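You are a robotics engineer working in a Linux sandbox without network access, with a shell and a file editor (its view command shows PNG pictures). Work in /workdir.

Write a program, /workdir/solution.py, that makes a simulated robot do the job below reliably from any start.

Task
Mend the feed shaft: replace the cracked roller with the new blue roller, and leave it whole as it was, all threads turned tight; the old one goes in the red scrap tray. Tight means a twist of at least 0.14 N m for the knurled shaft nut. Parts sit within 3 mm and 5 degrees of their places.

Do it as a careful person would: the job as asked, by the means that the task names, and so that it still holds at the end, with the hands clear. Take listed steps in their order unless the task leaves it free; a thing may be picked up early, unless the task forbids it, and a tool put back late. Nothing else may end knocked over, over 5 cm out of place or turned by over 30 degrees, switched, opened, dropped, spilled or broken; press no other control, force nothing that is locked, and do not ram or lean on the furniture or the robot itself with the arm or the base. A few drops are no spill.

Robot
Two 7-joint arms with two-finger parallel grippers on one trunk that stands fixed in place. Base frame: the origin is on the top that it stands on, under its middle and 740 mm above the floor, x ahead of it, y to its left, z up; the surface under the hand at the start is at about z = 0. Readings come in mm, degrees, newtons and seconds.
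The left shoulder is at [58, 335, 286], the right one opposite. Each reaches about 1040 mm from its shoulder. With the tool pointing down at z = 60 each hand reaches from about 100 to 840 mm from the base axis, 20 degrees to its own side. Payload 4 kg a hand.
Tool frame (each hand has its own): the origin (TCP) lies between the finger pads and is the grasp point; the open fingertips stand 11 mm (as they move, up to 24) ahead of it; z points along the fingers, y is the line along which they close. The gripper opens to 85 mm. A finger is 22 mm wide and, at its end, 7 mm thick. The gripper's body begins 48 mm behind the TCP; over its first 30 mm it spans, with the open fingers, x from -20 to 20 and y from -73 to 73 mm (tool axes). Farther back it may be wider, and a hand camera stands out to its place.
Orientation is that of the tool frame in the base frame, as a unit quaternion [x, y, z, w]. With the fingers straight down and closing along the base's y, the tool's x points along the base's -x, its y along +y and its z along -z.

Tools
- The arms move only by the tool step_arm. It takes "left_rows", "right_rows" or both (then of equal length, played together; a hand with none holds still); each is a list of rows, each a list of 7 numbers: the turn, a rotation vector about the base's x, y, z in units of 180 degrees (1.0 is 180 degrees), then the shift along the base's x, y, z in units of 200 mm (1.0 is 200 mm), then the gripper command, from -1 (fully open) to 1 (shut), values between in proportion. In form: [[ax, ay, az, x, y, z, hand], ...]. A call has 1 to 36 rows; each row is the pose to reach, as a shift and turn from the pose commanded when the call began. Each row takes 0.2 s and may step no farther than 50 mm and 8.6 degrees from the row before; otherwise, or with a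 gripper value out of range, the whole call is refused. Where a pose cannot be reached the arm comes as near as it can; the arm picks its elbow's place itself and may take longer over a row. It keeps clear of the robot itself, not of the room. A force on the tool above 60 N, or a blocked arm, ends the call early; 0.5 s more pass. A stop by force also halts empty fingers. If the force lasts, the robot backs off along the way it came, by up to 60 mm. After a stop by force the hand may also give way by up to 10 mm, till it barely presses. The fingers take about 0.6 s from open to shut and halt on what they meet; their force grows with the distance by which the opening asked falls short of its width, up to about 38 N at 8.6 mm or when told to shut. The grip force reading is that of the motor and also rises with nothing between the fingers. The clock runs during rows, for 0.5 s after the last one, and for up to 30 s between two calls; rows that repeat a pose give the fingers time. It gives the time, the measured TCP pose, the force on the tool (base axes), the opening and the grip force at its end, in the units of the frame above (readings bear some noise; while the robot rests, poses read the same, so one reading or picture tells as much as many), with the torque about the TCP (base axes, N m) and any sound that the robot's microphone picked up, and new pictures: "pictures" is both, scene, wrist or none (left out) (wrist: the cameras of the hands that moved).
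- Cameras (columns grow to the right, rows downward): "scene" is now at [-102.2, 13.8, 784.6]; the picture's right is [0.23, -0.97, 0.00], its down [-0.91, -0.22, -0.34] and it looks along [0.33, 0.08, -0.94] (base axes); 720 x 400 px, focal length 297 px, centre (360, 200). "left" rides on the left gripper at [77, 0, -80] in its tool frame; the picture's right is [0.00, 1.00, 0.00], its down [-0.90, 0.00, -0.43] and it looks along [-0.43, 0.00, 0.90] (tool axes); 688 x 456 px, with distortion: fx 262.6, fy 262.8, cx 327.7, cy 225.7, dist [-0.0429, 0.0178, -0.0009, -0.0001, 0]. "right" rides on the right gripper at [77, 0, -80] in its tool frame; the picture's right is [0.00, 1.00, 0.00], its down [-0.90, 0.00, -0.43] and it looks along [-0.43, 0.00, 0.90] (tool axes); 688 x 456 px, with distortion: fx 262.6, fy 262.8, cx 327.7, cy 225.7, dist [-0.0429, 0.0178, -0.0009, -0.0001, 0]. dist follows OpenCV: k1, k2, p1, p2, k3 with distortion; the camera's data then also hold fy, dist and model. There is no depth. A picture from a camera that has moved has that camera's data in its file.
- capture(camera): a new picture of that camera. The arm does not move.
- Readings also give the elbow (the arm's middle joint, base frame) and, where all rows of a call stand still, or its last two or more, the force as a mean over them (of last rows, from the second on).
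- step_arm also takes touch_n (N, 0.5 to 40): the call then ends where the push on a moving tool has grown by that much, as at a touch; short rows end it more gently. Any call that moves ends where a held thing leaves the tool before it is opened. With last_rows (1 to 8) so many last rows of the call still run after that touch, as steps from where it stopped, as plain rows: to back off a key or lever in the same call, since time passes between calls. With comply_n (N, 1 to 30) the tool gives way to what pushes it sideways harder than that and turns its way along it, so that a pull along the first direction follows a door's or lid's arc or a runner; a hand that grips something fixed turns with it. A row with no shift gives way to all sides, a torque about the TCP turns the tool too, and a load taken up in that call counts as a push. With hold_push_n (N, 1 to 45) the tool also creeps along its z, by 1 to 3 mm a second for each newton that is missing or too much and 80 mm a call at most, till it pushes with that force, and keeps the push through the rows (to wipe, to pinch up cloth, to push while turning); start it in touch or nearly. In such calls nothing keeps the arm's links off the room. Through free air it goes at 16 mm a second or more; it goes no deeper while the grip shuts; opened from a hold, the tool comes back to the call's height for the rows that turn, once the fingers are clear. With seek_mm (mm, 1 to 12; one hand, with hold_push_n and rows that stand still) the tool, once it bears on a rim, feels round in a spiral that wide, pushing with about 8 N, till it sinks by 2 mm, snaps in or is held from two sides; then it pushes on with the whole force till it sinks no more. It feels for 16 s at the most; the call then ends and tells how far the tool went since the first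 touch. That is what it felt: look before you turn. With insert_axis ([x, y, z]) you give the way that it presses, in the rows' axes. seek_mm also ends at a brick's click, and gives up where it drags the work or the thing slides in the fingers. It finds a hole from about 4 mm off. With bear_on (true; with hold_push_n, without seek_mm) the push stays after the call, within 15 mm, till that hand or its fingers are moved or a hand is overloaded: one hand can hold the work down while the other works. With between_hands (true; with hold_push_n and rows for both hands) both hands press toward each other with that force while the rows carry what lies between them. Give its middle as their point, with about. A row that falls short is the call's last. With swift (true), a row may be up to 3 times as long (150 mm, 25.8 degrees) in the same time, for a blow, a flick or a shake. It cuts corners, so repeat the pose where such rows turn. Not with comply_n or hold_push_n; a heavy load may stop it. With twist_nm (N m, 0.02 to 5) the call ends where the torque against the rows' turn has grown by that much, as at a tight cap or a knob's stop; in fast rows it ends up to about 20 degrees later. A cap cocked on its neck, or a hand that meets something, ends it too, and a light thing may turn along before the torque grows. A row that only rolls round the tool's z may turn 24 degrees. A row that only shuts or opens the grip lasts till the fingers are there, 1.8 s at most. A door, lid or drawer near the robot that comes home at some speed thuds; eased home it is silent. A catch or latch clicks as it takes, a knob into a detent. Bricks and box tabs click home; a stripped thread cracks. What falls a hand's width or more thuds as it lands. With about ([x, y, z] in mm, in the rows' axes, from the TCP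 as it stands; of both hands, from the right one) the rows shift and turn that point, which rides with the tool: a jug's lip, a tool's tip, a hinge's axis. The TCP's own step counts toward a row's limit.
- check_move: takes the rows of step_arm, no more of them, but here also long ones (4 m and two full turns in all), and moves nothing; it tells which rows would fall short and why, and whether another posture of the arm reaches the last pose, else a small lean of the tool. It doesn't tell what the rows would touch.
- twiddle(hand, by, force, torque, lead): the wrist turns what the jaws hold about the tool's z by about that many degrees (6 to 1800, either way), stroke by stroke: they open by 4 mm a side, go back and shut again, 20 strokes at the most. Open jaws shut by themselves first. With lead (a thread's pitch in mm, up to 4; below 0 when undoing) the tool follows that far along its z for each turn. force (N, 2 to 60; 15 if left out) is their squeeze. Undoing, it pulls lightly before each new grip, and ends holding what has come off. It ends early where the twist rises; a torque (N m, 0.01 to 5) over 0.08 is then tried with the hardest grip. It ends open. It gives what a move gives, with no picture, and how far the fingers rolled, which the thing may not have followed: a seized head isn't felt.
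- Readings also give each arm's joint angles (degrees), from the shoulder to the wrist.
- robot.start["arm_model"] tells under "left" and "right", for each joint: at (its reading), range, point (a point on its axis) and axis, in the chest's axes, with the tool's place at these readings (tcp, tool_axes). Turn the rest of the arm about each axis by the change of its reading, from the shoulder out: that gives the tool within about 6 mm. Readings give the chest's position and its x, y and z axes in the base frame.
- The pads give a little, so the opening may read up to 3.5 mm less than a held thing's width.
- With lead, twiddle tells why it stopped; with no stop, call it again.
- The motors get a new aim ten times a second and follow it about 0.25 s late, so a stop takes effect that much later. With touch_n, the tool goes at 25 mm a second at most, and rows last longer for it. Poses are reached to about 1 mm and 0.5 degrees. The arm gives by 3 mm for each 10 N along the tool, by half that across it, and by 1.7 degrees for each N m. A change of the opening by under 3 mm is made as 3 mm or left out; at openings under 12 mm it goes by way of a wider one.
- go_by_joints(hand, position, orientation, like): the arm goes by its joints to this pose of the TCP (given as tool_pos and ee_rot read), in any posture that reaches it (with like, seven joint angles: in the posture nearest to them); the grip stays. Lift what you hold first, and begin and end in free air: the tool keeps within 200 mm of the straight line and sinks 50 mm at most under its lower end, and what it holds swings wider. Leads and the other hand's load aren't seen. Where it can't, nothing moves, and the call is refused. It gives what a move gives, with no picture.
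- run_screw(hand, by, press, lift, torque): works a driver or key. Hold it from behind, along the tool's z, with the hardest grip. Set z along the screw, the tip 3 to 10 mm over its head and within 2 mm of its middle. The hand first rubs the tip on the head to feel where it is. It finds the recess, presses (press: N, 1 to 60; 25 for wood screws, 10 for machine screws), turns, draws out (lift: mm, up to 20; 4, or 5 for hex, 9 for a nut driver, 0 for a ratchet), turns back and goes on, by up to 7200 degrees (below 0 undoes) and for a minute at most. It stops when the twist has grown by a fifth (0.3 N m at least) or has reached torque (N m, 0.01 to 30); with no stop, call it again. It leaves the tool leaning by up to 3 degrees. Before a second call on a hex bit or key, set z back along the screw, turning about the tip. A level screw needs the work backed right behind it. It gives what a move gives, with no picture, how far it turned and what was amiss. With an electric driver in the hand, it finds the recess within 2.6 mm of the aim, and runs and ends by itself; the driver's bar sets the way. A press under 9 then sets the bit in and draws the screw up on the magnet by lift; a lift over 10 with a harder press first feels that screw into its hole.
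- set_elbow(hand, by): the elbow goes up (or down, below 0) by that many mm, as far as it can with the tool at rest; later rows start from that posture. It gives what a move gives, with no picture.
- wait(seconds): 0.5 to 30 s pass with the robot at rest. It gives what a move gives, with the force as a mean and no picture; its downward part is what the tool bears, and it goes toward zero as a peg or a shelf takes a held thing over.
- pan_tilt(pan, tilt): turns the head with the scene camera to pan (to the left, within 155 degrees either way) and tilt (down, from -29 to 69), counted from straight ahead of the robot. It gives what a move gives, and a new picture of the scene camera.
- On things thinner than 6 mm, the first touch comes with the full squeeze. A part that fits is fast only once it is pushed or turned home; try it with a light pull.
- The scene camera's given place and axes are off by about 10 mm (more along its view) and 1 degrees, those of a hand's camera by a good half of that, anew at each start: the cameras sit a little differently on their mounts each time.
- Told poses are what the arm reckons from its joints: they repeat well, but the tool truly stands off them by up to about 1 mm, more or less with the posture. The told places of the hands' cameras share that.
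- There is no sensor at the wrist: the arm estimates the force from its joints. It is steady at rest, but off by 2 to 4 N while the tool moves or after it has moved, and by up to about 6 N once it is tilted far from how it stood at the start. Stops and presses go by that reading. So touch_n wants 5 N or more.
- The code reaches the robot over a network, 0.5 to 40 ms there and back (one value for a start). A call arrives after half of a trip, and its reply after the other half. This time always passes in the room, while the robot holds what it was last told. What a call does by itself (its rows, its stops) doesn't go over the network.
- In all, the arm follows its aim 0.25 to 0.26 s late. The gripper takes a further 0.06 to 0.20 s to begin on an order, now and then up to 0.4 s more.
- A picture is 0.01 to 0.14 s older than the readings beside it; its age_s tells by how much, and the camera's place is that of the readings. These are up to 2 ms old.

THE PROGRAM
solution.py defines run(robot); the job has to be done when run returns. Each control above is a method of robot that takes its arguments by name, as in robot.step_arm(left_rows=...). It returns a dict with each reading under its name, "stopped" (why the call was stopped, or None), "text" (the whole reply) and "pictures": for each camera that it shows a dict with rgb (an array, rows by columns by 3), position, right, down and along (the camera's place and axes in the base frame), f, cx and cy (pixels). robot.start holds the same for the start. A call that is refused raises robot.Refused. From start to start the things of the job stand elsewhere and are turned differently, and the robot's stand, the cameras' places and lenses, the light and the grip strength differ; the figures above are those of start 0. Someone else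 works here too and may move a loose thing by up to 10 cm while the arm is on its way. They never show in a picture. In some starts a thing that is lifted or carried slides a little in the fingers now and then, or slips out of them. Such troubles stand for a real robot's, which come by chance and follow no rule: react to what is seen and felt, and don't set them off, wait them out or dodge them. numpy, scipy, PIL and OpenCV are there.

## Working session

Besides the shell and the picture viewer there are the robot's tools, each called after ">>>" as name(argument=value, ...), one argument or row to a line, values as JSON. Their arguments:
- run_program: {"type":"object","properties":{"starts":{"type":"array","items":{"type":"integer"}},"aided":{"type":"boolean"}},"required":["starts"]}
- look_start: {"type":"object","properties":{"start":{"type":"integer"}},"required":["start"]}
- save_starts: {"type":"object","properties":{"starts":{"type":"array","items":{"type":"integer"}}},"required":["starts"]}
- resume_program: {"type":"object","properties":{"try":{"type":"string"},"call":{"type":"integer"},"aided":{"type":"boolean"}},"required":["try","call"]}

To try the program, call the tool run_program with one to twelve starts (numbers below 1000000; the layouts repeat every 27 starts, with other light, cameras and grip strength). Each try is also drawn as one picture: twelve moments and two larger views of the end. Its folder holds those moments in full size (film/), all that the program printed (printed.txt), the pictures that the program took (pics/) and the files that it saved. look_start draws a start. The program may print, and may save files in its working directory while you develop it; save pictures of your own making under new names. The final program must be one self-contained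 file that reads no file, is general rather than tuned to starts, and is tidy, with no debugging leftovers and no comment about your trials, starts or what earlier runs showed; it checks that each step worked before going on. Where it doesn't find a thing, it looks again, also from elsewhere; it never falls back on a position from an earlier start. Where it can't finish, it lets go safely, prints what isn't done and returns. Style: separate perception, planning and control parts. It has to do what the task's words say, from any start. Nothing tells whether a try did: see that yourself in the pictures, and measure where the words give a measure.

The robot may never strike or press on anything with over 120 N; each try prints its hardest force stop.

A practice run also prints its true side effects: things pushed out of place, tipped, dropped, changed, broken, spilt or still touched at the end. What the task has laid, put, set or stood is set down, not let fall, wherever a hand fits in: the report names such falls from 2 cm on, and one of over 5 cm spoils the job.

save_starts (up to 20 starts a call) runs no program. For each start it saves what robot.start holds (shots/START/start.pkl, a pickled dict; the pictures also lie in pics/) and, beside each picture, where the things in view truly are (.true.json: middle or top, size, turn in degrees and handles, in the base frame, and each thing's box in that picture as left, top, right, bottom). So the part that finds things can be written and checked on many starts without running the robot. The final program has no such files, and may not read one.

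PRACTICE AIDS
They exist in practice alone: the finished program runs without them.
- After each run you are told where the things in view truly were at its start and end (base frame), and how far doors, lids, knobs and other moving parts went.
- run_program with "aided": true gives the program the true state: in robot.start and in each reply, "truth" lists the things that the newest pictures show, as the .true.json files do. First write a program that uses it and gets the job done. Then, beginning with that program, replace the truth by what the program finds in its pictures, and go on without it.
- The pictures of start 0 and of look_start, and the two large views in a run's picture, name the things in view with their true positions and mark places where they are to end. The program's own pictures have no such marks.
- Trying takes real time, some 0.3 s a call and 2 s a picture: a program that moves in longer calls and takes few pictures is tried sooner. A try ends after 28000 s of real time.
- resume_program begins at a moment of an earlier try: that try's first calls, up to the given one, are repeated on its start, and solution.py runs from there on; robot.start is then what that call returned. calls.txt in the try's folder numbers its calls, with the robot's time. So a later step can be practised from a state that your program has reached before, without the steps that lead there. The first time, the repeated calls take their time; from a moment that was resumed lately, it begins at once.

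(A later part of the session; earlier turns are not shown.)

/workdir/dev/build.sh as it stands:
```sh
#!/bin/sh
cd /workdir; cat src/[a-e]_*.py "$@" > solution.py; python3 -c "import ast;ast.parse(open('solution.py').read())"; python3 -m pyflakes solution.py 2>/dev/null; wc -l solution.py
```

```bash
cd /workdir && cat src/e_job.py
```

```text
# ======================================================================================
# The job
# ======================================================================================

STEPS = ([(part, "table") for part in (NUT, PULLEY, BUSH, ROLLER, SPACER)] + [(CRACKED, "tray")]
         + [(part, "shaft") for part in (SPARE, SPACER, ROLLER, BUSH, PULLEY, NUT)])
ATTEMPTS = 24
MOUNT_VIEWS = 5
LIGHT_GRIP = NUT.diameter - 4.5     # the opening at which the fingers turn the nut, but slip once it is seated
AIMED_TWIST, LEAST_TWIST = 0.3, 0.22    # in N m: enough over the 0.14 asked for to allow for the reading's error


class Job:
    """Takes the parts to their goals one by one, checking each step and trying again after a setback."""

    def __init__(self, robot):
        self.robot = robot
        self.world = World({hand: Linkage(robot.start, hand) for hand in HANDS})
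        self.planner = Planner(self.world)
        self.arms = {hand: Arm(robot, hand, self.world) for hand in HANDS}
        self.arm = None         # the one at work
        self.way = None         # the approach that it is on, if it is not at the height for travel
        self.gripped_at = None  # where its camera saw the held part when it took it
        self.settled = set()    # the parts that a hand has put where they are; the nut only once it is tight
        self.steps = list(STEPS)

    def run(self):
        self.survey()
        while self.steps:
            self.deliver(*self.steps[0])
            self.steps.pop(0)
            if not self.steps and not self.is_at(CRACKED, "tray"):
                self.steps.append((CRACKED, "tray"))
        self.withdraw()

    def deliver(self, part, goal):
        for _ in range(ATTEMPTS):
            try:
                self.ascend()
                if self.arm.hold is None:
                    self.take_stock(part)
                    if not self.is_at(part, goal):
                        self.fetch(part, goal)
                        self.ascend()
                if self.arm.hold:
                    self.put(goal)
                if self.is_at(part, goal):
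                    return
            except Setback as setback:
                print(f"Trying again: {setback}.")
        raise Unfinished(f"the {part.name} could not be brought to the {goal}")

    def take_stock(self, part):
        """Make sure that the places of the shaft, the spare and this part are known."""
        if all(arm.mount is None for arm in self.arms.values()):
            self.measure_shaft()
        for needed in (SPARE, part):
            if needed not in self.world.rests:
                self.search(needed)

    def is_at(self, part, goal):
        rest = self.world.rests.get(part)
        if rest is None or rest.on_shaft != (goal == "shaft"):
            return False
        return goal == "table" or (part in self.settled and (goal == "shaft" or rest.floor == TRAY_FLOOR))

    @contextmanager
    def trying(self, hand, pose):
        """Have the planner shun this pose if what is done there meets with a setback."""
        try:
            yield
        except Setback as setback:
            if not isinstance(setback, Slip):
                self.planner.failed.append((hand, pose))
            raise

    # ---- finding things ----

    def survey(self):
        """Find the fixed things with the head's camera, and choose the hand to begin with."""
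        views, ahead = [], grid(np.arange(100, 300, 10), np.arange(-250, 250, 10), 0)
        for turn in (-25, 25, 0, -70, 70):
            pan = float(np.clip(self.robot.start["head pan, tilt"][0] + turn, -150, 150))
            picture = self.robot.pan_tilt(pan=pan, tilt=69)["pictures"]["scene"]
            views.insert(0, View(picture, Camera.of(picture), ahead))
            if len(views) >= 3 and survey(views, self.world):
                break
        else:
            raise Unfinished("the shaft, the tray and the leaflet were not all found")
        spare = glimpse_spare(views[0], self.world)
        if spare is not None:
            self.world.last_seen[SPARE] = spare
        self.arm = self.arms[self.planner.first_hand()]

    def measure_shaft(self):
        """Correct the survey from close by, and with that the mount of the hand's camera."""
        arm, world = self.arm, self.world
        ways = self.planner.approaches(arm.hand, Hold.usual(NUT, 0), world.rests[NUT])
        azimuth = min(ways, key=lambda way: way.cost).azimuth if ways else arm.pose[3]
        high = np.r_[world.shaft[:2], LEAFLET[2]]
        for view in self.views_from(self.planner.viewpoints(arm.hand, arm.camera_at, high, azimuth, 5)):
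            xy = find_shaft_top(view, world)
            if xy is not None:
                break
        else:
            raise Unfinished("the hand's camera does not find the shaft")
        world.shift(xy - world.shaft[:2])
        views, xy = self.calibrate(NUT, self.viewpoints_of(NUT, azimuth))
        world.shift(xy - world.shaft[:2])
        refine_survey(views, world)

    def calibrate_second_hand(self, wanted):
        """Measure the mount of the camera on a part that it can view well, near the one that is wanted."""
        rests, shoulder = self.world.rests, self.world.linkages[self.arm.hand].shoulder
        parts = [part for part, rest in rests.items() if part is wanted or not rest.on_shaft]
        parts.sort(key=lambda part: (rests[part].lying is not None, np.linalg.norm(rests[part].xy - rests[wanted].xy)))
        for part in parts:
            x, y = rests[part].xy - shoulder[:2]
            poses = self.viewpoints_of(part, np.degrees(np.arctan2(y, x)))
            if len(poses) == MOUNT_VIEWS:
                xy = self.calibrate(part, poses)[1]
                if not rests[part].on_shaft:
                    rests[part].xy = xy
                return
        raise Setback(f"the {self.arm.hand} camera has no part to be measured on")

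    def viewpoints_of(self, part, azimuth):
        top = self.world.rests[part].centre(part) + part.height / 2 * UP
        return self.planner.viewpoints(self.arm.hand, self.arm.camera_at, top, azimuth, MOUNT_VIEWS)

    def calibrate(self, part, poses):
        """Measure the mount of the hand's camera by viewing a part from these poses. Gives the views and its xy."""
        arm = self.arm
        if poses and abs(poses[-1][3] - arm.pose[3]) < abs(poses[0][3] - arm.pose[3]):
            poses.reverse()
        views = list(self.views_from(poses))
        result = fit_mount(views, self.world, part)
        if result is None:
            self.planner.failed += [(arm.hand, pose) for pose in poses]
            if views and not self.world.rests[part].on_shaft:
                self.look_again(part)
            raise Setback(f"the {arm.hand} camera could not be measured on the {part.name}")
        arm.mount, xy = result
        return views, xy

    def views_from(self, poses):
        """Look from each of these poses that the hand can get to."""
        for pose in poses:
            try:
                with self.trying(self.arm.hand, pose):
                    self.travel(pose, 85)
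            except Setback as setback:
                print(f"Leaving out a view: {setback}.")
            else:
                yield self.arm.look()

    def notice_changes(self, view):
        """Bring the places of the tray and the loose parts up to date, as far as the view has them."""
        world = self.world
        if tray_has_moved(view, world):
            place, fit = find_tray(view, world)
            if fit > GOOD_FIT:
                world.tray = place
        for part, rest in list(world.rests.items()):
            if not rest.on_shaft and has_gone(view, world, part):
                self.relocate(view, part)

    def relocate(self, view, part):
        """Look for a part that is not where it was; if this view does not show it, it counts as lost."""
        self.world.last_seen[part] = self.world.rests.pop(part).xy
        rest = find_part(view, self.world, part, self.world.last_seen[part])
        if rest:
            self.world.rests[part] = rest

    def look_again(self, part):
        """Give a part that may be moving the time to come to rest, and find it anew."""
        self.robot.wait(seconds=1.5)
        self.relocate(self.arm.look(), part)

    def search(self, part):
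        """Look over the shaft and the table, beginning where the part was last seen, till it is found."""
        world = self.world
        near = world.last_seen.get(part, world.shaft[:2])
        self.robot.wait(seconds=2)
        if part in world.last_seen and self.look_on_shaft(part):
            return
        points = world.table_points(25, 10)
        points = points[world.distance(points + 15 * UP, (*HANDS, "tray", "plate")) > 10] + 10 * UP
        weights = 1 / (1 + (np.linalg.norm(points[:, :2] - near, axis=-1) / 120) ** 3)
        for looks in range(24):
            arms = [arm for arm in self.arms.values() if arm is self.arm or arm.mount is not None or looks >= 4]
            offers = [(*self.planner.lookout(arm.hand, arm.camera_at, arm.pose, points, weights), arm) for arm in arms]
            pose, _, self.arm = max(offers, key=lambda offer: offer[1] * (3 if offer[2] is self.arm else 1))
            if pose is None:
                break
            for view in self.views_from([pose]):
                self.notice_changes(view)
                rest = find_part(view, world, part)
                if rest and self.confirm(part, rest):
                    return
                weights[in_view(view, world, points)] *= 0.02
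        raise Unfinished(f"the {part.name} was not found")

    def confirm(self, part, rest):
        """Take a closer look at what seems to be the part. Tells whether it is."""
        arm, world = self.arm, self.world
        world.rests[part] = rest
        poses = self.planner.viewpoints(arm.hand, arm.camera_at, rest.centre(part) + 30 * UP, arm.pose[3], 1)
        for view in self.views_from(poses):
            self.relocate(view, part)
        return part in world.rests

    def look_on_shaft(self, part):
        """See whether a part that was lost at the shaft has slid down it."""
        arm, world = self.arm, self.world
        if np.linalg.norm(world.last_seen[part] - world.shaft[:2]) > 25 or not world.is_next_on_shaft(part):
            return False
        ways = self.planner.approaches(arm.hand, Hold.usual(NUT, 0), world.on_shaft(NUT.seat))
        if not ways:
            return False
        self.travel(min(ways, key=lambda way: way.cost + abs(way.azimuth - arm.pose[3]) / 10).poses[0], 85)
        height = find_on_shaft(arm.look(), world, part)
        if height is not None:
            world.rests[part] = world.on_shaft(height)
        return height is not None

    # ---- getting about ----

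    def travel(self, pose, opening=None):
        """Take the working hand to a pose in free air, with the other arm out of its way."""
        arm = self.arm
        arm.resync()
        self.make_way(between(arm.pose, pose, 5))
        if opening is not None:
            arm.opening = opening
        route = self.planner.route(arm.hand, arm.pose, pose, max(arm.opening, arm.width))
        if route is None or not arm.can_follow(route):
            raise Setback(f"there is no free way for the {arm.hand} arm")
        for leg in route:
            arm.move(leg)

    def make_way(self, poses):
        """Move the idle arm aside, if the working one would come near it at these poses."""
        idle = self.arms[other(self.arm.hand)]
        idle.resync()
        for pose in self.planner.retreats(idle.hand, idle.pose, poses):
            route = self.planner.route(idle.hand, idle.pose, pose, idle.width)
            if route and idle.can_follow(route):
                for leg in route:
                    idle.move(leg)
                return

    def begin(self, way, opening=None):
        """Go to the top of an approach, and make sure that the hand can get down it."""
        top = way.poses[0]
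        sweep = [way.poses[-1] + [0, 0, 0, side * way.stroke, 0] for side in (-1, 1) if way.stroke]
        self.make_way(np.vstack([between(self.arm.pose, top, 5), way.poses, *sweep]))
        self.travel(top, opening)
        if not self.arm.can_follow([*way.poses[1:], *sweep]):
            raise Setback(f"the {way.hand} arm cannot get down to the {way.hold.part.name}'s place from this side")
        self.way = way

    def ascend(self):
        """Go back up the approach that the hand is on."""
        arm, way = self.arm, self.way
        if way is None:
            return
        if arm.hold is None and arm.opening < way.hold.opening:
            arm.jaws(way.hold.opening)
        if way.rest.on_shaft:
            clear = SHAFT_TOP + 5 + way.hold.below - arm.pose[2]
            if arm.hold and clear > 0 and arm.shift(clear * UP, 5, touch=25):
                raise Setback(f"the {way.hold.part.name} sticks on the shaft")
            arm.shift(max(TRAVEL - arm.pose[2], 0) * UP, 20)
        else:
            above = way.poses[way.poses[:, 2] > arm.pose[2] + 1]
            self.way = replace(way, poses=above[:-1])       # should the arm be blocked, it cuts the corner next time
            arm.move(above[::-1], step=30)
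        self.way = None

    # ---- taking a part ----

    def fetch(self, part, goal):
        way = self.planner.pickup(part, goal, self.arm.hand, {hand: arm.pose[3] for hand, arm in self.arms.items()})
        if way is None:
            raise Unfinished(f"no hand can get at the {part.name}")
        self.arm = self.arms[way.hand]
        with self.trying(way.hand, way.poses[-1]):
            if self.arm.mount is None:
                self.calibrate_second_hand(part)
                return
            self.begin(way, way.hold.opening)
            if way.rest.on_shaft:
                self.take_from_shaft(way)
            else:
                self.take_from_table(way)

    def take_from_table(self, way):
        arm, part = self.arm, way.hold.part
        arm.move(way.poses[1:-2])
        self.aim(way, -3)
        if arm.move(way.poses[-2:], step=5, touch=12):
            self.look_again(part)
            raise Setback(f"the fingers met something over the {part.name}")
        self.aim(way, -1)
        self.grasp(way)

    def aim(self, way, stage):
        """Look at the part from this stage of the approach, and move the approach and the hand onto it."""
        arm, part = self.arm, way.hold.part
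        view = arm.look()
        rest, fit = refit(view, part, way.rest, 14 if stage < -1 else 6)
        if fit < POOR_FIT:
            self.look_again(part)
            raise Setback(f"the {part.name} is not where it was")
        self.world.rests[part] = rest
        self.notice_changes(view)
        way.poses[:, :2] += rest.xy - way.rest.xy
        if rest.lying is not None:
            way.poses[:, 3] += wrap(rest.lying - way.rest.lying)
        way.rest = rest
        if self.planner.room_along(way) < 0:
            raise Setback(f"there is no room for the hand at the {part.name}")
        if np.abs(arm.measured - way.poses[stage])[[0, 1, 3]].max() > 1:
            arm.settle(way.poses[stage])

    def grasp(self, way):
        """Shut the jaws on the part, and see how it sits in them."""
        arm, part = self.arm, way.hold.part
        if arm.opening:
            arm.jaws(0)
        rest = self.world.rests.pop(part)
        self.settled.discard(part)
        if not arm.grips(way.hold.width):
            self.world.last_seen[part] = rest.xy
            raise Setback(f"the jaws shut at {arm.width:.0f} mm, which is not the {part.name}")
        arm.hold = way.hold
        self.gripped_at = None
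        if not rest.on_shaft and rest.lying is None:
            view, pose = arm.look(), arm.measured
            seen = refit(view, part, rest, 4)[0]
            arm.hold = replace(way.hold, out=(seen.xy - pose[:2]) @ heading(pose[3])[:2], below=pose[2] - rest.floor)
            self.gripped_at = fit_held(view, arm.hold, pose)

    def take_from_shaft(self, way):
        arm, part = self.arm, way.hold.part
        arm.move(way.poses[-1] + [0, 0, min(15, TRAVEL - way.poses[-1, 2]), 0, 0], step=15)
        if arm.move(way.poses[-1], step=5, touch=15):
            raise Setback(f"the fingers met something over the {part.name}")
        if part is NUT:
            self.unscrew(way)
        self.grasp(way)

    def unscrew(self, way):
        """Undo the nut stroke by stroke, till a light pull lifts it."""
        arm, rest = self.arm, self.world.rests[NUT]
        for _ in range(int((THREAD_TURNS + 3) * 180 / way.stroke)):
            self.wind_back(way, -way.stroke)
            self.turn_nut(2 * way.stroke, 0)
            if rest.floor > THREAD_START - 0.8 * PITCH and not arm.shift(10 * UP, 2, touch=8):
                return
        raise Setback("the nut does not come off")

    def wind_back(self, way, to):
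        """Let go of the nut and roll the wrist to the start of a stroke, this far from the approach's azimuth."""
        arm, rest = self.arm, self.world.rests[NUT]
        start = Hold.usual(NUT, 0).pose(rest.xy, rest.floor, way.azimuth + to)
        arm.roll(start[3] - arm.pose[3], 0, way.hold.opening)
        arm.resync()
        if np.abs(arm.pose - start).max() > 0.3:
            arm.move(start, step=5)

    def turn_nut(self, by, opening):
        """Grip the nut and turn it, following its thread."""
        rest = self.world.rests[NUT]
        height = np.clip(rest.floor + PITCH * by / 360, NUT.seat, THREAD_START)
        self.arm.roll(by, height - rest.floor, opening)
        rest.floor = height
        if not self.arm.grips(NUT.diameter):
            self.world.last_seen[NUT] = self.world.rests.pop(NUT).xy
            raise Setback("the nut is not between the fingers")

    # ---- putting it down ----

    def put(self, goal):
        arm = self.arm
        way = self.planner.putdown(arm.hand, arm.hold, goal, arm.pose)
        if way is None:
            raise Unfinished(f"there is no place to put the {arm.hold.part.name}")
        arm.hold = way.hold
        with self.trying(way.hand, way.poses[-1]):
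            self.begin(way)
        view = arm.look()
        self.notice_changes(view)
        if not way.rest.on_shaft:
            with self.trying(way.hand, way.poses[-1]):
                self.set_down(way, view)
        elif self.gripped_at is not None and abs(fit_held(view, arm.hold, arm.measured) - self.gripped_at) > 1.3:
            raise self.doubt_hold("has slid in the fingers")
        elif way.hold.part is NUT:
            self.screw_on(way)
        else:
            self.slide_on(way)

    def doubt_hold(self, trouble):
        """The setback after which the held part is stood on the table and taken anew."""
        self.arm.hold = replace(self.arm.hold, sure=False)
        return Setback(f"the {self.arm.hold.part.name} {trouble}")

    def underside(self):
        """The height of the held part's underside."""
        return self.arm.hold.base(self.arm.measured)[2]

    def lower(self, height, touch):
        """Lower the held part till it bears on something, but not below this height. Tells whether it bears."""
        for _ in range(6):
            before = self.underside()
            if not self.arm.shift((height + self.arm.hold.below - self.arm.pose[2]) * UP, 2.8, touch):
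                return False
            if self.underside() > before - 1:
                break
        return True

    def release(self, rest):
        hold, self.arm.hold = self.arm.hold, None
        self.world.rests[hold.part] = rest
        self.settled.add(hold.part)
        self.arm.jaws(hold.opening)

    def set_down(self, way, view):
        """Set the held part down on the table or in the tray."""
        arm, part, floor = self.arm, way.hold.part, way.rest.floor
        self.check_spot(way, view)
        arm.move(way.poses[1:-2])
        if floor == TRAY_FLOOR:
            view = arm.look()
            self.notice_changes(view)
            self.check_spot(way, view)
        arm.move(way.poses[-2], step=10, touch=10)
        if not self.lower(floor - 14, touch=5) or self.underside() > floor + 9:
            self.planner.taken.append(way.rest.xy)
            raise Setback(f"the {part.name} did not come to stand at the right height")
        self.release(replace(way.rest, xy=arm.hold.base(arm.measured)[:2]))
        arm.move(way.poses[-2:-4:-1], step=20)
        view = arm.look()
        self.notice_changes(view)
        if part in self.world.rests:
            rest, fit = refit(view, part, self.world.rests[part], 8)
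            if fit < POOR_FIT:
                self.look_again(part)
                raise Setback(f"the {part.name} does not stand where it was put")
            self.world.rests[part] = rest

    def check_spot(self, way, view):
        """Make sure that the tray is still there, or that the spot of the table is bare."""
        if way.rest.floor == TRAY_FLOOR:
            if np.linalg.norm(self.world.tray[:2] - way.rest.xy) > 8:
                raise Setback("the tray has been moved")
        elif not is_bare(view, np.r_[way.rest.xy, 0] + np.vstack([circle(r, 0) for r in (8, 20, 32)])):
            self.planner.taken.append(way.rest.xy)
            raise Setback("the spot for the part is not bare")

    def meet_shaft(self, way, depth):
        """Bring the held part's bore over the shaft's end, and down below this height, feeling for the way."""
        arm = self.arm
        for width in (4, 4, 5):
            arm.settle(arm.hold.pose(way.rest.xy, SHAFT_TOP + 7, way.azimuth))
            self.lower(SHAFT_SHOULDER - 7, touch=6)
            if (self.underside() < depth or arm.seek(width)) and self.underside() < depth:
                break
            arm.shift((SHAFT_TOP + 7 - self.underside()) * UP, 5)
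        else:
            raise self.doubt_hold("does not go onto the shaft")
        if np.linalg.norm(arm.hold.base(arm.measured)[:2] - way.rest.xy) > (way.hold.part.diameter / 2 + BORE) / 2:
            raise self.doubt_hold("has missed the shaft")

    def slide_on(self, way):
        """Put the held part on the shaft and take it down to its seat."""
        part = way.hold.part
        self.meet_shaft(way, SHAFT_TOP - 7)
        for _ in range(5):
            if not self.lower(part.seat - 12, touch=8):
                raise self.doubt_hold("finds no seat on the shaft")
            if self.underside() < part.seat + 6:
                self.release(self.world.on_shaft(part.seat))
                return
            self.arm.wobble()
        raise self.doubt_hold("does not go down to its seat")

    def screw_on(self, way):
        """Set the nut on its thread, run it down with a light grip, and tighten it."""
        arm, world = self.arm, self.world
        self.meet_shaft(way, THREAD_START + 2.5)
        arm.shift(-UP, 5)
        arm.hold, world.rests[NUT] = None, world.on_shaft(THREAD_START)
        self.turn_nut(-way.stroke, 0)
        for turns in (THREAD_TURNS, 0.7, 0.7, 0.7):
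            for _ in range(int(np.ceil(turns * 180 / way.stroke))):
                self.wind_back(way, way.stroke)
                self.turn_nut(-2 * way.stroke, LIGHT_GRIP)
            if self.tighten(way) > LEAST_TWIST and self.tighten(way) > LEAST_TWIST:
                break
        else:
            raise Setback("the nut does not get tight")
        if find_on_shaft(arm.look(), world, NUT) == THREAD_START:
            world.rests[NUT].floor = THREAD_START
            raise Setback("the nut has jammed above its seat")
        self.settled.add(NUT)

    def tighten(self, way):
        """Turn the nut in small steps, with the hardest grip, till it resists. Gives the twist felt on letting go."""
        arm = self.arm
        self.wind_back(way, way.stroke)
        slack = arm.twist
        for _ in range(16):
            self.turn_nut(-2.5, 0)
            if arm.twist - slack > AIMED_TWIST:
                break
        held = arm.twist
        arm.jaws(way.hold.opening)
        return held - arm.twist

    # ---- ending ----

    def withdraw(self):
        self.ascend()
        self.arm.shift(50 * UP, 30)

    def give_up(self, reason):
        """Put down what is held, clear the hands, and tell what is left to do."""
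        try:
            if self.arm and self.arm.hold:
                self.ascend()
                self.put("table")
            if self.arm:
                self.ascend()
        except (Setback, Unfinished, self.robot.Refused) as trouble:
            print(f"The hand could not be cleared: {trouble}.")
        print(f"Not finished: {reason}.")
        print("Left to do: " + ", ".join(f"{part.name} to the {goal}" for part, goal in self.steps) + ".")


def run(robot):
    job = Job(robot)
    try:
        job.run()
    except (Setback, Unfinished, robot.Refused) as reason:
        job.give_up(reason)
    else:
        print("Done: the new roller is on the shaft, the nut is tight, and the cracked roller is in the tray.")
```

```bash
cd /workdir && sed -i 's/views.insert(0, View(picture, Camera.of(picture), ahead))/views.insert(0, View(picture, Camera.of(picture), ahead, self.world.arm_balls()))/' src/e_job.py && grep -n "View(" src/*.py && cat dev/tail.py && cat dev/drop.py && dev/build.sh dev/tail.py && ls runs | tail -30
```

```text
src/d_control.py:139:        return View(picture, camera, self.world.open_table(camera, self.hand), fingers)
src/e_job.py:87:            views.insert(0, View(picture, Camera.of(picture), ahead, self.world.arm_balls()))


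# ---- development only ----
import json, traceback, time
np.set_printoptions(suppress=True, linewidth=200, precision=1)
class Log:
    def __init__(s,robot): s.r=robot; s.start=robot.start; s.Refused=robot.Refused; s.n=0; s.t=0; s.f=open('log.jsonl','w'); s.truth={}
    def __getattr__(s,name):
        fn=getattr(s.r,name)
        def call(**kw):
            s.n+=1; r=fn(**kw); s.t=r.get('t',s.t); s.last=r
            s.f.write(json.dumps(dict(n=s.n,call=name,kw=kw,reply={k:v for k,v in r.items() if k!='pictures'},pics=list(r.get('pictures',{})),stack=[f.name for f in traceback.extract_stack()[-8:-1]]),default=lambda o:np.asarray(o).tolist())+'\n'); s.f.flush()
            if r.get('heard'): print('   heard',s.n,r['heard'])
            if name=='check_move' and 'would fall short' in r['text']: print('   check',s.n,r['text'][:400].replace('\n',' / '))
            return r
        return call
def _trace(cls,name,fmt):
    fn=getattr(cls,name)
    def wrapped(self,*a,**k):
        r=fn(self,*a,**k); print(f'[{self.robot.n} {self.robot.t:.0f}s] {name}',fmt(self,r,*a)); return r
    setattr(cls,name,wrapped)
_w=lambda s:f'shaft {s.world.shaft} tray {s.world.tray} leaf {s.world.leaflet} table {s.world.table} spare {s.world.rests.get(SPARE)} hand {s.arm.hand}'
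_trace(Job,'survey',lambda s,r:_w(s)); _trace(Job,'measure_shaft',lambda s,r:_w(s))
_trace(Job,'calibrate',lambda s,r,*a:f'{s.arm.mount.round(2).tolist()} {r[1]} views {len(r[0])}')
_trace(Job,'begin',lambda s,r,way,*a:f'{way.hand} {way.hold.part.name} {way.poses[-1]} stroke {way.stroke} q {s.arm._reading("joint angles").round()}')
_trace(Job,'grasp',lambda s,r,way:f'w {s.arm.width} out {s.arm.hold.out:.1f} below {s.arm.hold.below:.1f} ({way.hold.below:.1f}) ref {s.gripped_at}')
_trace(Job,'meet_shaft',lambda s,r,*a:f'{s.underside():.1f}')
_trace(Job,'search',lambda s,r,p:f'{p.name} {s.world.rests[p]}')
_trace(Job,'relocate',lambda s,r,v,p:f'{p.name} {s.world.rests.get(p)}')
_trace(Arm,'seek',lambda s,r,w:f'{w} {r} -> {s.hold.base(s.measured)}')
_trace(Job,'tighten',lambda s,r,w:f'{r:.2f} az {s.arm.pose[3]-w.azimuth-w.stroke:.1f}')
def _tr(cls,name,fmt):
    fn=getattr(cls,name)
    def wrapped(self,*a,**k):
        r=fn(self,*a,**k); print(f'   {name}',fmt(self,r,*a)); return r
    setattr(cls,name,wrapped)
_tr(Arm,'wobble',lambda s,r:f'{s.hold.base(s.measured)}')
def _tf(name):
    fn=globals()[name]
    def wrapped(*a,**k):
        r=fn(*a,**k); print(f'   {name}',r); return r
    globals()[name]=wrapped
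_tf('fit_held'); _tf('find_on_shaft')
_trace(Job,'deliver',lambda s,r,p,g:f'DONE {p.name} {s.world.rests[p]}')
_release=Job.release
def _rel(self,rest): print(f'   release at {self.arm.hold.base(self.arm.measured)} F {self.arm._reading("wrist_force")}'); _release(self,rest)
Job.release=_rel
_run=run
def run(robot):
    t0=time.time(); robot=Log(robot)
    try: _run(robot)
    except Exception: print(traceback.format_exc())
    print('end',robot.n,robot.t,'real',round(time.time()-t0))


# ---- development only: open the jaws at a chance moment of a carry, to practise the recovery ----
_play0=Arm._play
_rng=None
def _play(self,tcps,axes,**options):
    global _rng
    if _rng is None: _rng=np.random.default_rng(int(abs(self.robot.start['left_tool_pos'][0]*100+self.robot.start['pictures']['scene']['rgb'].mean()*1000)))
    if self.hold and not options and len(tcps)>1 and self.opening==0 and np.abs(tcps[-1]-self.tcp).max()>8 and DROPS[0]<DROPS[1]:
        hit=np.flatnonzero(_rng.random(len(tcps))<1/110)
        if len(hit):
            k=hit[0]; rows=self._rows(tcps,axes); rows=(rows+rows[-1:]*3)[:k+3]
            for r in rows[k:]: r[6]=1-2*(self.hold.width+9)/85
            DROPS[0]+=1
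            self._note(self.robot.step_arm(**{f'{self.hand}_rows':rows})); self._adopt_reading()
            print(f'[{self.robot.n}] ### DROP {self.hold.part.name} at {self.measured}')
            return _play0(self,self.tcp[None],self.axes[None])
    return _play0(self,tcps,axes,**options)
DROPS=[0,3]
Arm._play=_play
1946 solution.py
012_start119
012_start120
012_start127
013_start115
014_start135
014_start136
014_start138
014_start140
014_start143
014_start145
014_start147
014_start150
014_start153
014_start155
014_start157
014_start160
015_start153
015_start154
015_start155
015_start180
015_start181
015_start182
015_start183
015_start184
015_start185
015_start186
015_start187
015_start188
016_start150
017_start160
```

>>> run_program(
  starts=[200,201,207,208,209,189,192,204,214,190,210,212],
  aided=true,
)

```text
start 200: the program ran to its end; ended at 577 s after 370 calls; force stops 0; side effects: none; picture: runs/018_start200/film.png
truly, at the start (base frame, mm): drive gear middle [184.0, 103.0, 41.0], turned -96.0 degrees; blue roller middle [49.0, -90.0, 12.0], turned -126.0 degrees; long spacer middle [184.0, 103.0, 103.0], turned -96.0 degrees; blue roller middle [184.0, 103.0, 132.0], turned -96.0 degrees; belt pulley middle [184.0, 103.0, 164.0], turned -96.0 degrees; knurled shaft nut middle [184.0, 103.0, 177.0], turned -96.0 degrees; cracked roller middle [184.0, 103.0, 74.0], turned -96.0 degrees; feed scrap top [207.0, -55.0, 4.0], turned -35.0 degrees; leaflet middle [490.0, -59.0, 133.0], turned -110.0 degrees; red scrap tray middle [207.0, -55.0, 15.0], turned -35.0 degrees
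truly, at the end (base frame, mm): drive gear middle [184.0, 102.0, 41.0], turned -96.0 degrees; blue roller middle [184.0, 103.0, 74.0], turned -139.0 degrees; long spacer middle [184.0, 103.0, 103.0], turned -125.0 degrees; blue roller middle [184.0, 103.0, 132.0], turned -155.0 degrees; belt pulley middle [185.0, 102.0, 164.0], turned -86.0 degrees; knurled shaft nut middle [184.0, 103.0, 177.0], turned -12.0 degrees; cracked roller middle [206.0, -56.0, 16.0], turned -106.0 degrees; feed scrap top [207.0, -55.0, 4.0], turned -35.0 degrees; red scrap tray middle [207.0, -55.0, 15.0], turned -35.0 degrees; leaflet middle [490.0, -59.0, 133.0], turned -110.0 degrees
=None, on_shaft=True)
[237 346s] begin left upper roller [361.3 139.2  16.1 -80.   20. ] stroke 0.0 q [ 12.  29. -46.  93.  28.  86.  15.]
   fit_held 0.0
[243 353s] grasp w 28.8 out -1.1 below 16.0 (16.1) ref 0.0
[247 358s] begin left upper roller [183.8 100.4 136.  -80.   20. ] stroke 0.0 q [ 27.  21. -53. 106.  17.  82.  -6.]
   fit_held 0.0
[252 367s] seek 4 True -> [183.6 103.6 168.7]
[252 367s] meet_shaft 168.7
   wobble [183.6 103.5 166. ]
   release at [183.6 103.4 119.5] F [ 1.   1.1 -0.4]
[257 379s] deliver DONE upper roller Rest(xy=array([183.6, 101.5]), floor=120, lying=None, on_shaft=True)
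[261 382s] begin left brass bush [306.7 204.4  13.9 -50.   20. ] stroke 0.0 q [  4.  19. -38. 104.  14.  81.   3.]
   fit_held 0.0
[268 389s] grasp w 18.0 out -0.3 below 13.9 (13.9) ref 0.0
[272 394s] begin left brass bush [183.8 101.3 157.9 -50.   20. ] stroke 0.0 q [ 23.  19. -45. 106.   7.  80. -22.]
   fit_held -0.13333333333333333
[276 399s] meet_shaft 168.9
   wobble [183.6 102.2 165.8]
   release at [183.6 102.3 143.7] F [-0.3  1.7 -1.2]
[281 409s] deliver DONE brass bush Rest(xy=array([183.6, 101.5]), floor=144, lying=None, on_shaft=True)
[285 412s] begin left belt pulley [284.6 116.9  13.2 -50.   20. ] stroke 0.0 q [ 18.  25. -39.  97.  13.  84. -10.]
   fit_held -0.13333333333333333
[291 418s] grasp w 33.6 out -0.8 below 13.4 (13.2) ref -0.13333333333333333
[295 422s] begin left belt pulley [184.1 100.9 171.4 -50.   20. ] stroke 0.0 q [ 24.  19. -44. 106.   7.  80. -21.]
   fit_held -0.2666666666666667
[300 431s] seek 4 True -> [183.3 103.5 169. ]
[300 431s] meet_shaft 169.0
   wobble [183.3 103.1 166.3]
   release at [183.3 102.7 157.6] F [-0.7  1.1 -0.3]
[305 440s] deliver DONE belt pulley Rest(xy=array([183.6, 101.5]), floor=158, lying=None, on_shaft=True)
[309 443s] begin left shaft nut [276.   42.   10.5 -50.    0. ] stroke 0.0 q [ 20.  15. -40. 105.  11.  64. -15.]
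   fit_held -0.13333333333333333
[315 449s] grasp w 27.6 out 0.4 below 10.4 (10.5) ref -0.13333333333333333
[319 454s] begin left shaft nut [183.4 101.8 181.4 -50.    0. ] stroke 70.0 q [ 17.  -2. -43. 120.  -1.  61.  -9.]
   fit_held 0.0
[323 458s] meet_shaft 178.6
[363 570s] tighten 0.25 az -2.5
[367 574s] tighten 0.30 az -5.0
   find_on_shaft 171
[368 574s] deliver DONE shaft nut Rest(xy=array([183.6, 101.5]), floor=np.float64(171.0), lying=None, on_shaft=True)
Done: the new roller is on the shaft, the nut is tight, and the cracked roller is in the tray.
end 370 576.6 real 1413

start 201: the program ran to its end; ended at 533 s after 362 calls; force stops 0; side effects: none; picture: runs/018_start201/film.png
truly, at the start (base frame, mm): drive gear middle [148.0, 121.0, 41.0], turned -87.0 degrees; blue roller middle [36.0, -89.0, 12.0], turned -78.0 degrees; blue roller middle [148.0, 121.0, 132.0], turned -87.0 degrees; belt pulley middle [148.0, 121.0, 164.0], turned -87.0 degrees; knurled shaft nut middle [148.0, 121.0, 177.0], turned -87.0 degrees; cracked roller middle [148.0, 121.0, 74.0], turned -87.0 degrees; feed scrap top [202.0, -167.0, 4.0], turned -87.0 degrees; leaflet middle [430.0, 117.0, 133.0], turned -78.0 degrees; red scrap tray middle [202.0, -167.0, 15.0], turned -87.0 degrees
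truly, at the end (base frame, mm): drive gear middle [148.0, 121.0, 41.0], turned -87.0 degrees; blue roller middle [148.0, 121.0, 74.0], turned -78.0 degrees; long spacer middle [148.0, 121.0, 103.0], turned -85.0 degrees; blue roller middle [148.0, 120.0, 132.0], turned -87.0 degrees; belt pulley middle [148.0, 120.0, 164.0], turned -97.0 degrees; knurled shaft nut middle [148.0, 121.0, 177.0], turned -5.0 degrees; cracked roller middle [202.0, -166.0, 16.0], turned -57.0 degrees; feed scrap top [202.0, -167.0, 4.0], turned -87.0 degrees; leaflet middle [430.0, 117.0, 133.0], turned -78.0 degrees; red scrap tray middle [202.0, -167.0, 15.0], turned -87.0 degrees
21.   85.8] F [-1.2 -0.6  0.9]
[228 329s] deliver DONE long spacer Rest(xy=array([147.8, 120.9]), floor=86, lying=None, on_shaft=True)
[232 334s] begin left upper roller [285.2 -21.8  16.1 -60.   20. ] stroke 0.0 q [ -99.  -40. -131.   74.  -21.   96.   27.]
   fit_held 0.0
[240 341s] grasp w 29.9 out -1.2 below 15.9 (16.1) ref 0.0
[244 346s] begin left upper roller [148.4 119.9 135.9 -60.   20. ] stroke 0.0 q [ -74.  -16. -124.  111.  -10.   80.   15.]
   fit_held 0.0
[247 349s] meet_shaft 161.9
   release at [148.3 120.5 119.8] F [-0.4 -1.   1. ]
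[250 356s] deliver DONE upper roller Rest(xy=array([147.8, 120.9]), floor=120, lying=None, on_shaft=True)
[254 359s] begin left brass bush [238.3  36.2  13.9 -60.   20. ] stroke 0.0 q [ -90.  -32. -127.   90.  -18.   89.   27.]
   fit_held 0.0
[261 366s] grasp w 16.9 out -0.2 below 13.6 (13.9) ref 0.0
[265 370s] begin left brass bush [147.9 120.7 157.6 -60.   20. ] stroke 0.0 q [ -72.  -17. -122.  111.  -10.   81.   16.]
   fit_held -0.13333333333333333
[269 375s] meet_shaft 168.5
   wobble [147.9 120.6 165.5]
   release at [148.3 120.4 143.3] F [-0.5 -0.9 -0.3]
[274 385s] deliver DONE brass bush Rest(xy=array([147.8, 120.9]), floor=144, lying=None, on_shaft=True)
[278 388s] begin left belt pulley [248.9 126.9  13.2 -60.   20. ] stroke 0.0 q [ -90.  -25. -121.  103.  -12.   83.   34.]
   fit_held -0.13333333333333333
[285 395s] grasp w 33.5 out -0.3 below 13.0 (13.2) ref -0.13333333333333333
[289 400s] begin left belt pulley [148.  120.6 171.  -60.   20. ] stroke 0.0 q [ -71.  -17. -120.  111.  -11.   81.   16.]
   fit_held 0.5333333333333333
[293 405s] meet_shaft 162.4
   release at [148.1 120.3 157.4] F [-0.3 -1.   0.7]
[296 408s] deliver DONE belt pulley Rest(xy=array([147.8, 120.9]), floor=158, lying=None, on_shaft=True)
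[300 411s] begin left shaft nut [194.4 -24.9  10.5 -60.    0. ] stroke 0.0 q [ -70.  -23. -120.  101.  -21.   68.   16.]
   fit_held 0.0
[306 417s] grasp w 28.1 out -0.7 below 10.5 (10.5) ref 0.0
[310 422s] begin left shaft nut [148.2 120.2 181.5 -60.    0. ] stroke 70.0 q [ -54.    9. -124.  124.    8.   62.  -15.]
   fit_held -0.13333333333333333
[314 426s] meet_shaft 178.1
[355 526s] tighten 0.46 az -5.0
[359 530s] tighten 0.48 az -5.0
   find_on_shaft 171
[360 530s] deliver DONE shaft nut Rest(xy=array([147.8, 120.9]), floor=np.float64(171.0), lying=None, on_shaft=True)
Done: the new roller is on the shaft, the nut is tight, and the cracked roller is in the tray.
end 362 532.6 real 1300

start 207: the program ran to its end; ended at 646 s after 419 calls; force stops 0; side effects: none; picture: runs/018_start207/film.png
truly, at the start (base frame, mm): drive gear middle [173.0, -267.0, 41.0], turned -46.0 degrees; short spacer middle [173.0, -267.0, 54.0], turned -46.0 degrees; blue roller middle [211.0, -526.0, 12.0], turned 150.0 degrees; long spacer middle [173.0, -267.0, 103.0], turned -46.0 degrees; blue roller middle [173.0, -267.0, 132.0], turned -46.0 degrees; belt pulley middle [173.0, -267.0, 164.0], turned -46.0 degrees; knurled shaft nut middle [173.0, -267.0, 177.0], turned -46.0 degrees; cracked roller middle [173.0, -267.0, 74.0], turned -46.0 degrees; feed scrap top [286.0, -350.0, 4.0], turned -48.0 degrees; leaflet middle [359.0, -18.0, 133.0], turned -31.0 degrees; red scrap tray middle [286.0, -350.0, 15.0], turned -48.0 degrees
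truly, at the end (base frame, mm): drive gear middle [174.0, -267.0, 41.0], turned -47.0 degrees; blue roller middle [174.0, -267.0, 74.0], turned 141.0 degrees; long spacer middle [173.0, -267.0, 103.0], turned -46.0 degrees; blue roller middle [173.0, -267.0, 132.0], turned -76.0 degrees; belt pulley middle [174.0, -266.0, 164.0], turned -46.0 degrees; knurled shaft nut middle [173.0, -267.0, 177.0], turned -43.0 degrees; cracked roller middle [286.0, -352.0, 16.0], turned -47.0 degrees; feed scrap top [286.0, -350.0, 4.0], turned -48.0 degrees; red scrap tray middle [286.0, -350.0, 15.0], turned -48.0 degrees; leaflet middle [359.0, -18.0, 133.0], turned -31.0 degrees
t upper roller [ 100.2 -115.2   12.8   60.     0. ] stroke 0.0 q [ 110.   24.   37.   92.  -15.   69. -130.]
   fit_held -0.13333333333333333
[255 389s] grasp w 30.0 out 0.4 below 12.8 (12.8) ref -0.13333333333333333
[259 394s] begin left upper roller [ 172.9 -267.9  132.8   70.     0. ] stroke 0.0 q [  94.   47.   36.   52.  -26.   87. -136.]
   fit_held -0.13333333333333333
[262 398s] meet_shaft 162.0
   release at [ 172.9 -268.1  119.7] F [1.5 0.  1.8]
[265 405s] deliver DONE upper roller Rest(xy=array([ 173. , -267.5]), floor=120, lying=None, on_shaft=True)
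[269 409s] begin left brass bush [  89.9 -189.2   10.6   60.     0. ] stroke 0.0 q [ 106.   34.   34.   76.  -18.   76. -132.]
   fit_held 0.0
[275 414s] grasp w 17.6 out -0.4 below 10.8 (10.6) ref 0.0
[279 419s] begin left brass bush [ 173.1 -267.1  154.8   70.     0. ] stroke 0.0 q [  93.   47.   35.   52.  -25.   88. -136.]
   fit_held 0.0
[283 425s] meet_shaft 168.8
   wobble [ 172.6 -267.8  166.3]
   release at [ 172.9 -268.2  143.8] F [-0.8  0.2 -0.2]
[288 435s] deliver DONE brass bush Rest(xy=array([ 173. , -267.5]), floor=144, lying=None, on_shaft=True)
[292 438s] begin left belt pulley [ 174.6 -148.3    9.9   70.     0. ] stroke 0.0 q [  98.   30.   35.   83.  -18.   73. -131.]
   fit_held -0.13333333333333333
[298 445s] grasp w 34.0 out 0.0 below 9.5 (9.9) ref -0.13333333333333333
[302 449s] begin left belt pulley [ 173.  -267.5  167.5   70.     0. ] stroke 0.0 q [  92.   46.   34.   52.  -24.   87. -136.]
   fit_held -0.2666666666666667
[306 454s] meet_shaft 169.0
   wobble [ 172.8 -268.1  166.1]
   release at [ 172.8 -268.3  157.8] F [-1.1  0.2  2.8]
[311 464s] deliver DONE belt pulley Rest(xy=array([ 173. , -267.5]), floor=158, lying=None, on_shaft=True)
[315 467s] begin left shaft nut [ 248.9 -202.4   10.5   70.     0. ] stroke 0.0 q [  86.   40.   33.   65.  -20.   81. -127.]
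   fit_held 0.0
[321 473s] grasp w 27.1 out -0.5 below 10.2 (10.5) ref 0.0
[325 478s] begin left shaft nut [ 173.5 -267.2  181.2   30.     0. ] stroke 50.0 q [  88.   45.   22.   52.  -15.   86. -101.]
   fit_held -0.2666666666666667
[329 482s] meet_shaft 178.5
[387 611s] tighten 0.16 az -17.5
[405 634s] tighten 0.47 az -22.5
[416 643s] tighten 0.43 az -22.5
   find_on_shaft 171
[417 643s] deliver DONE shaft nut Rest(xy=array([ 173. , -267.5]), floor=np.float64(171.0), lying=None, on_shaft=True)
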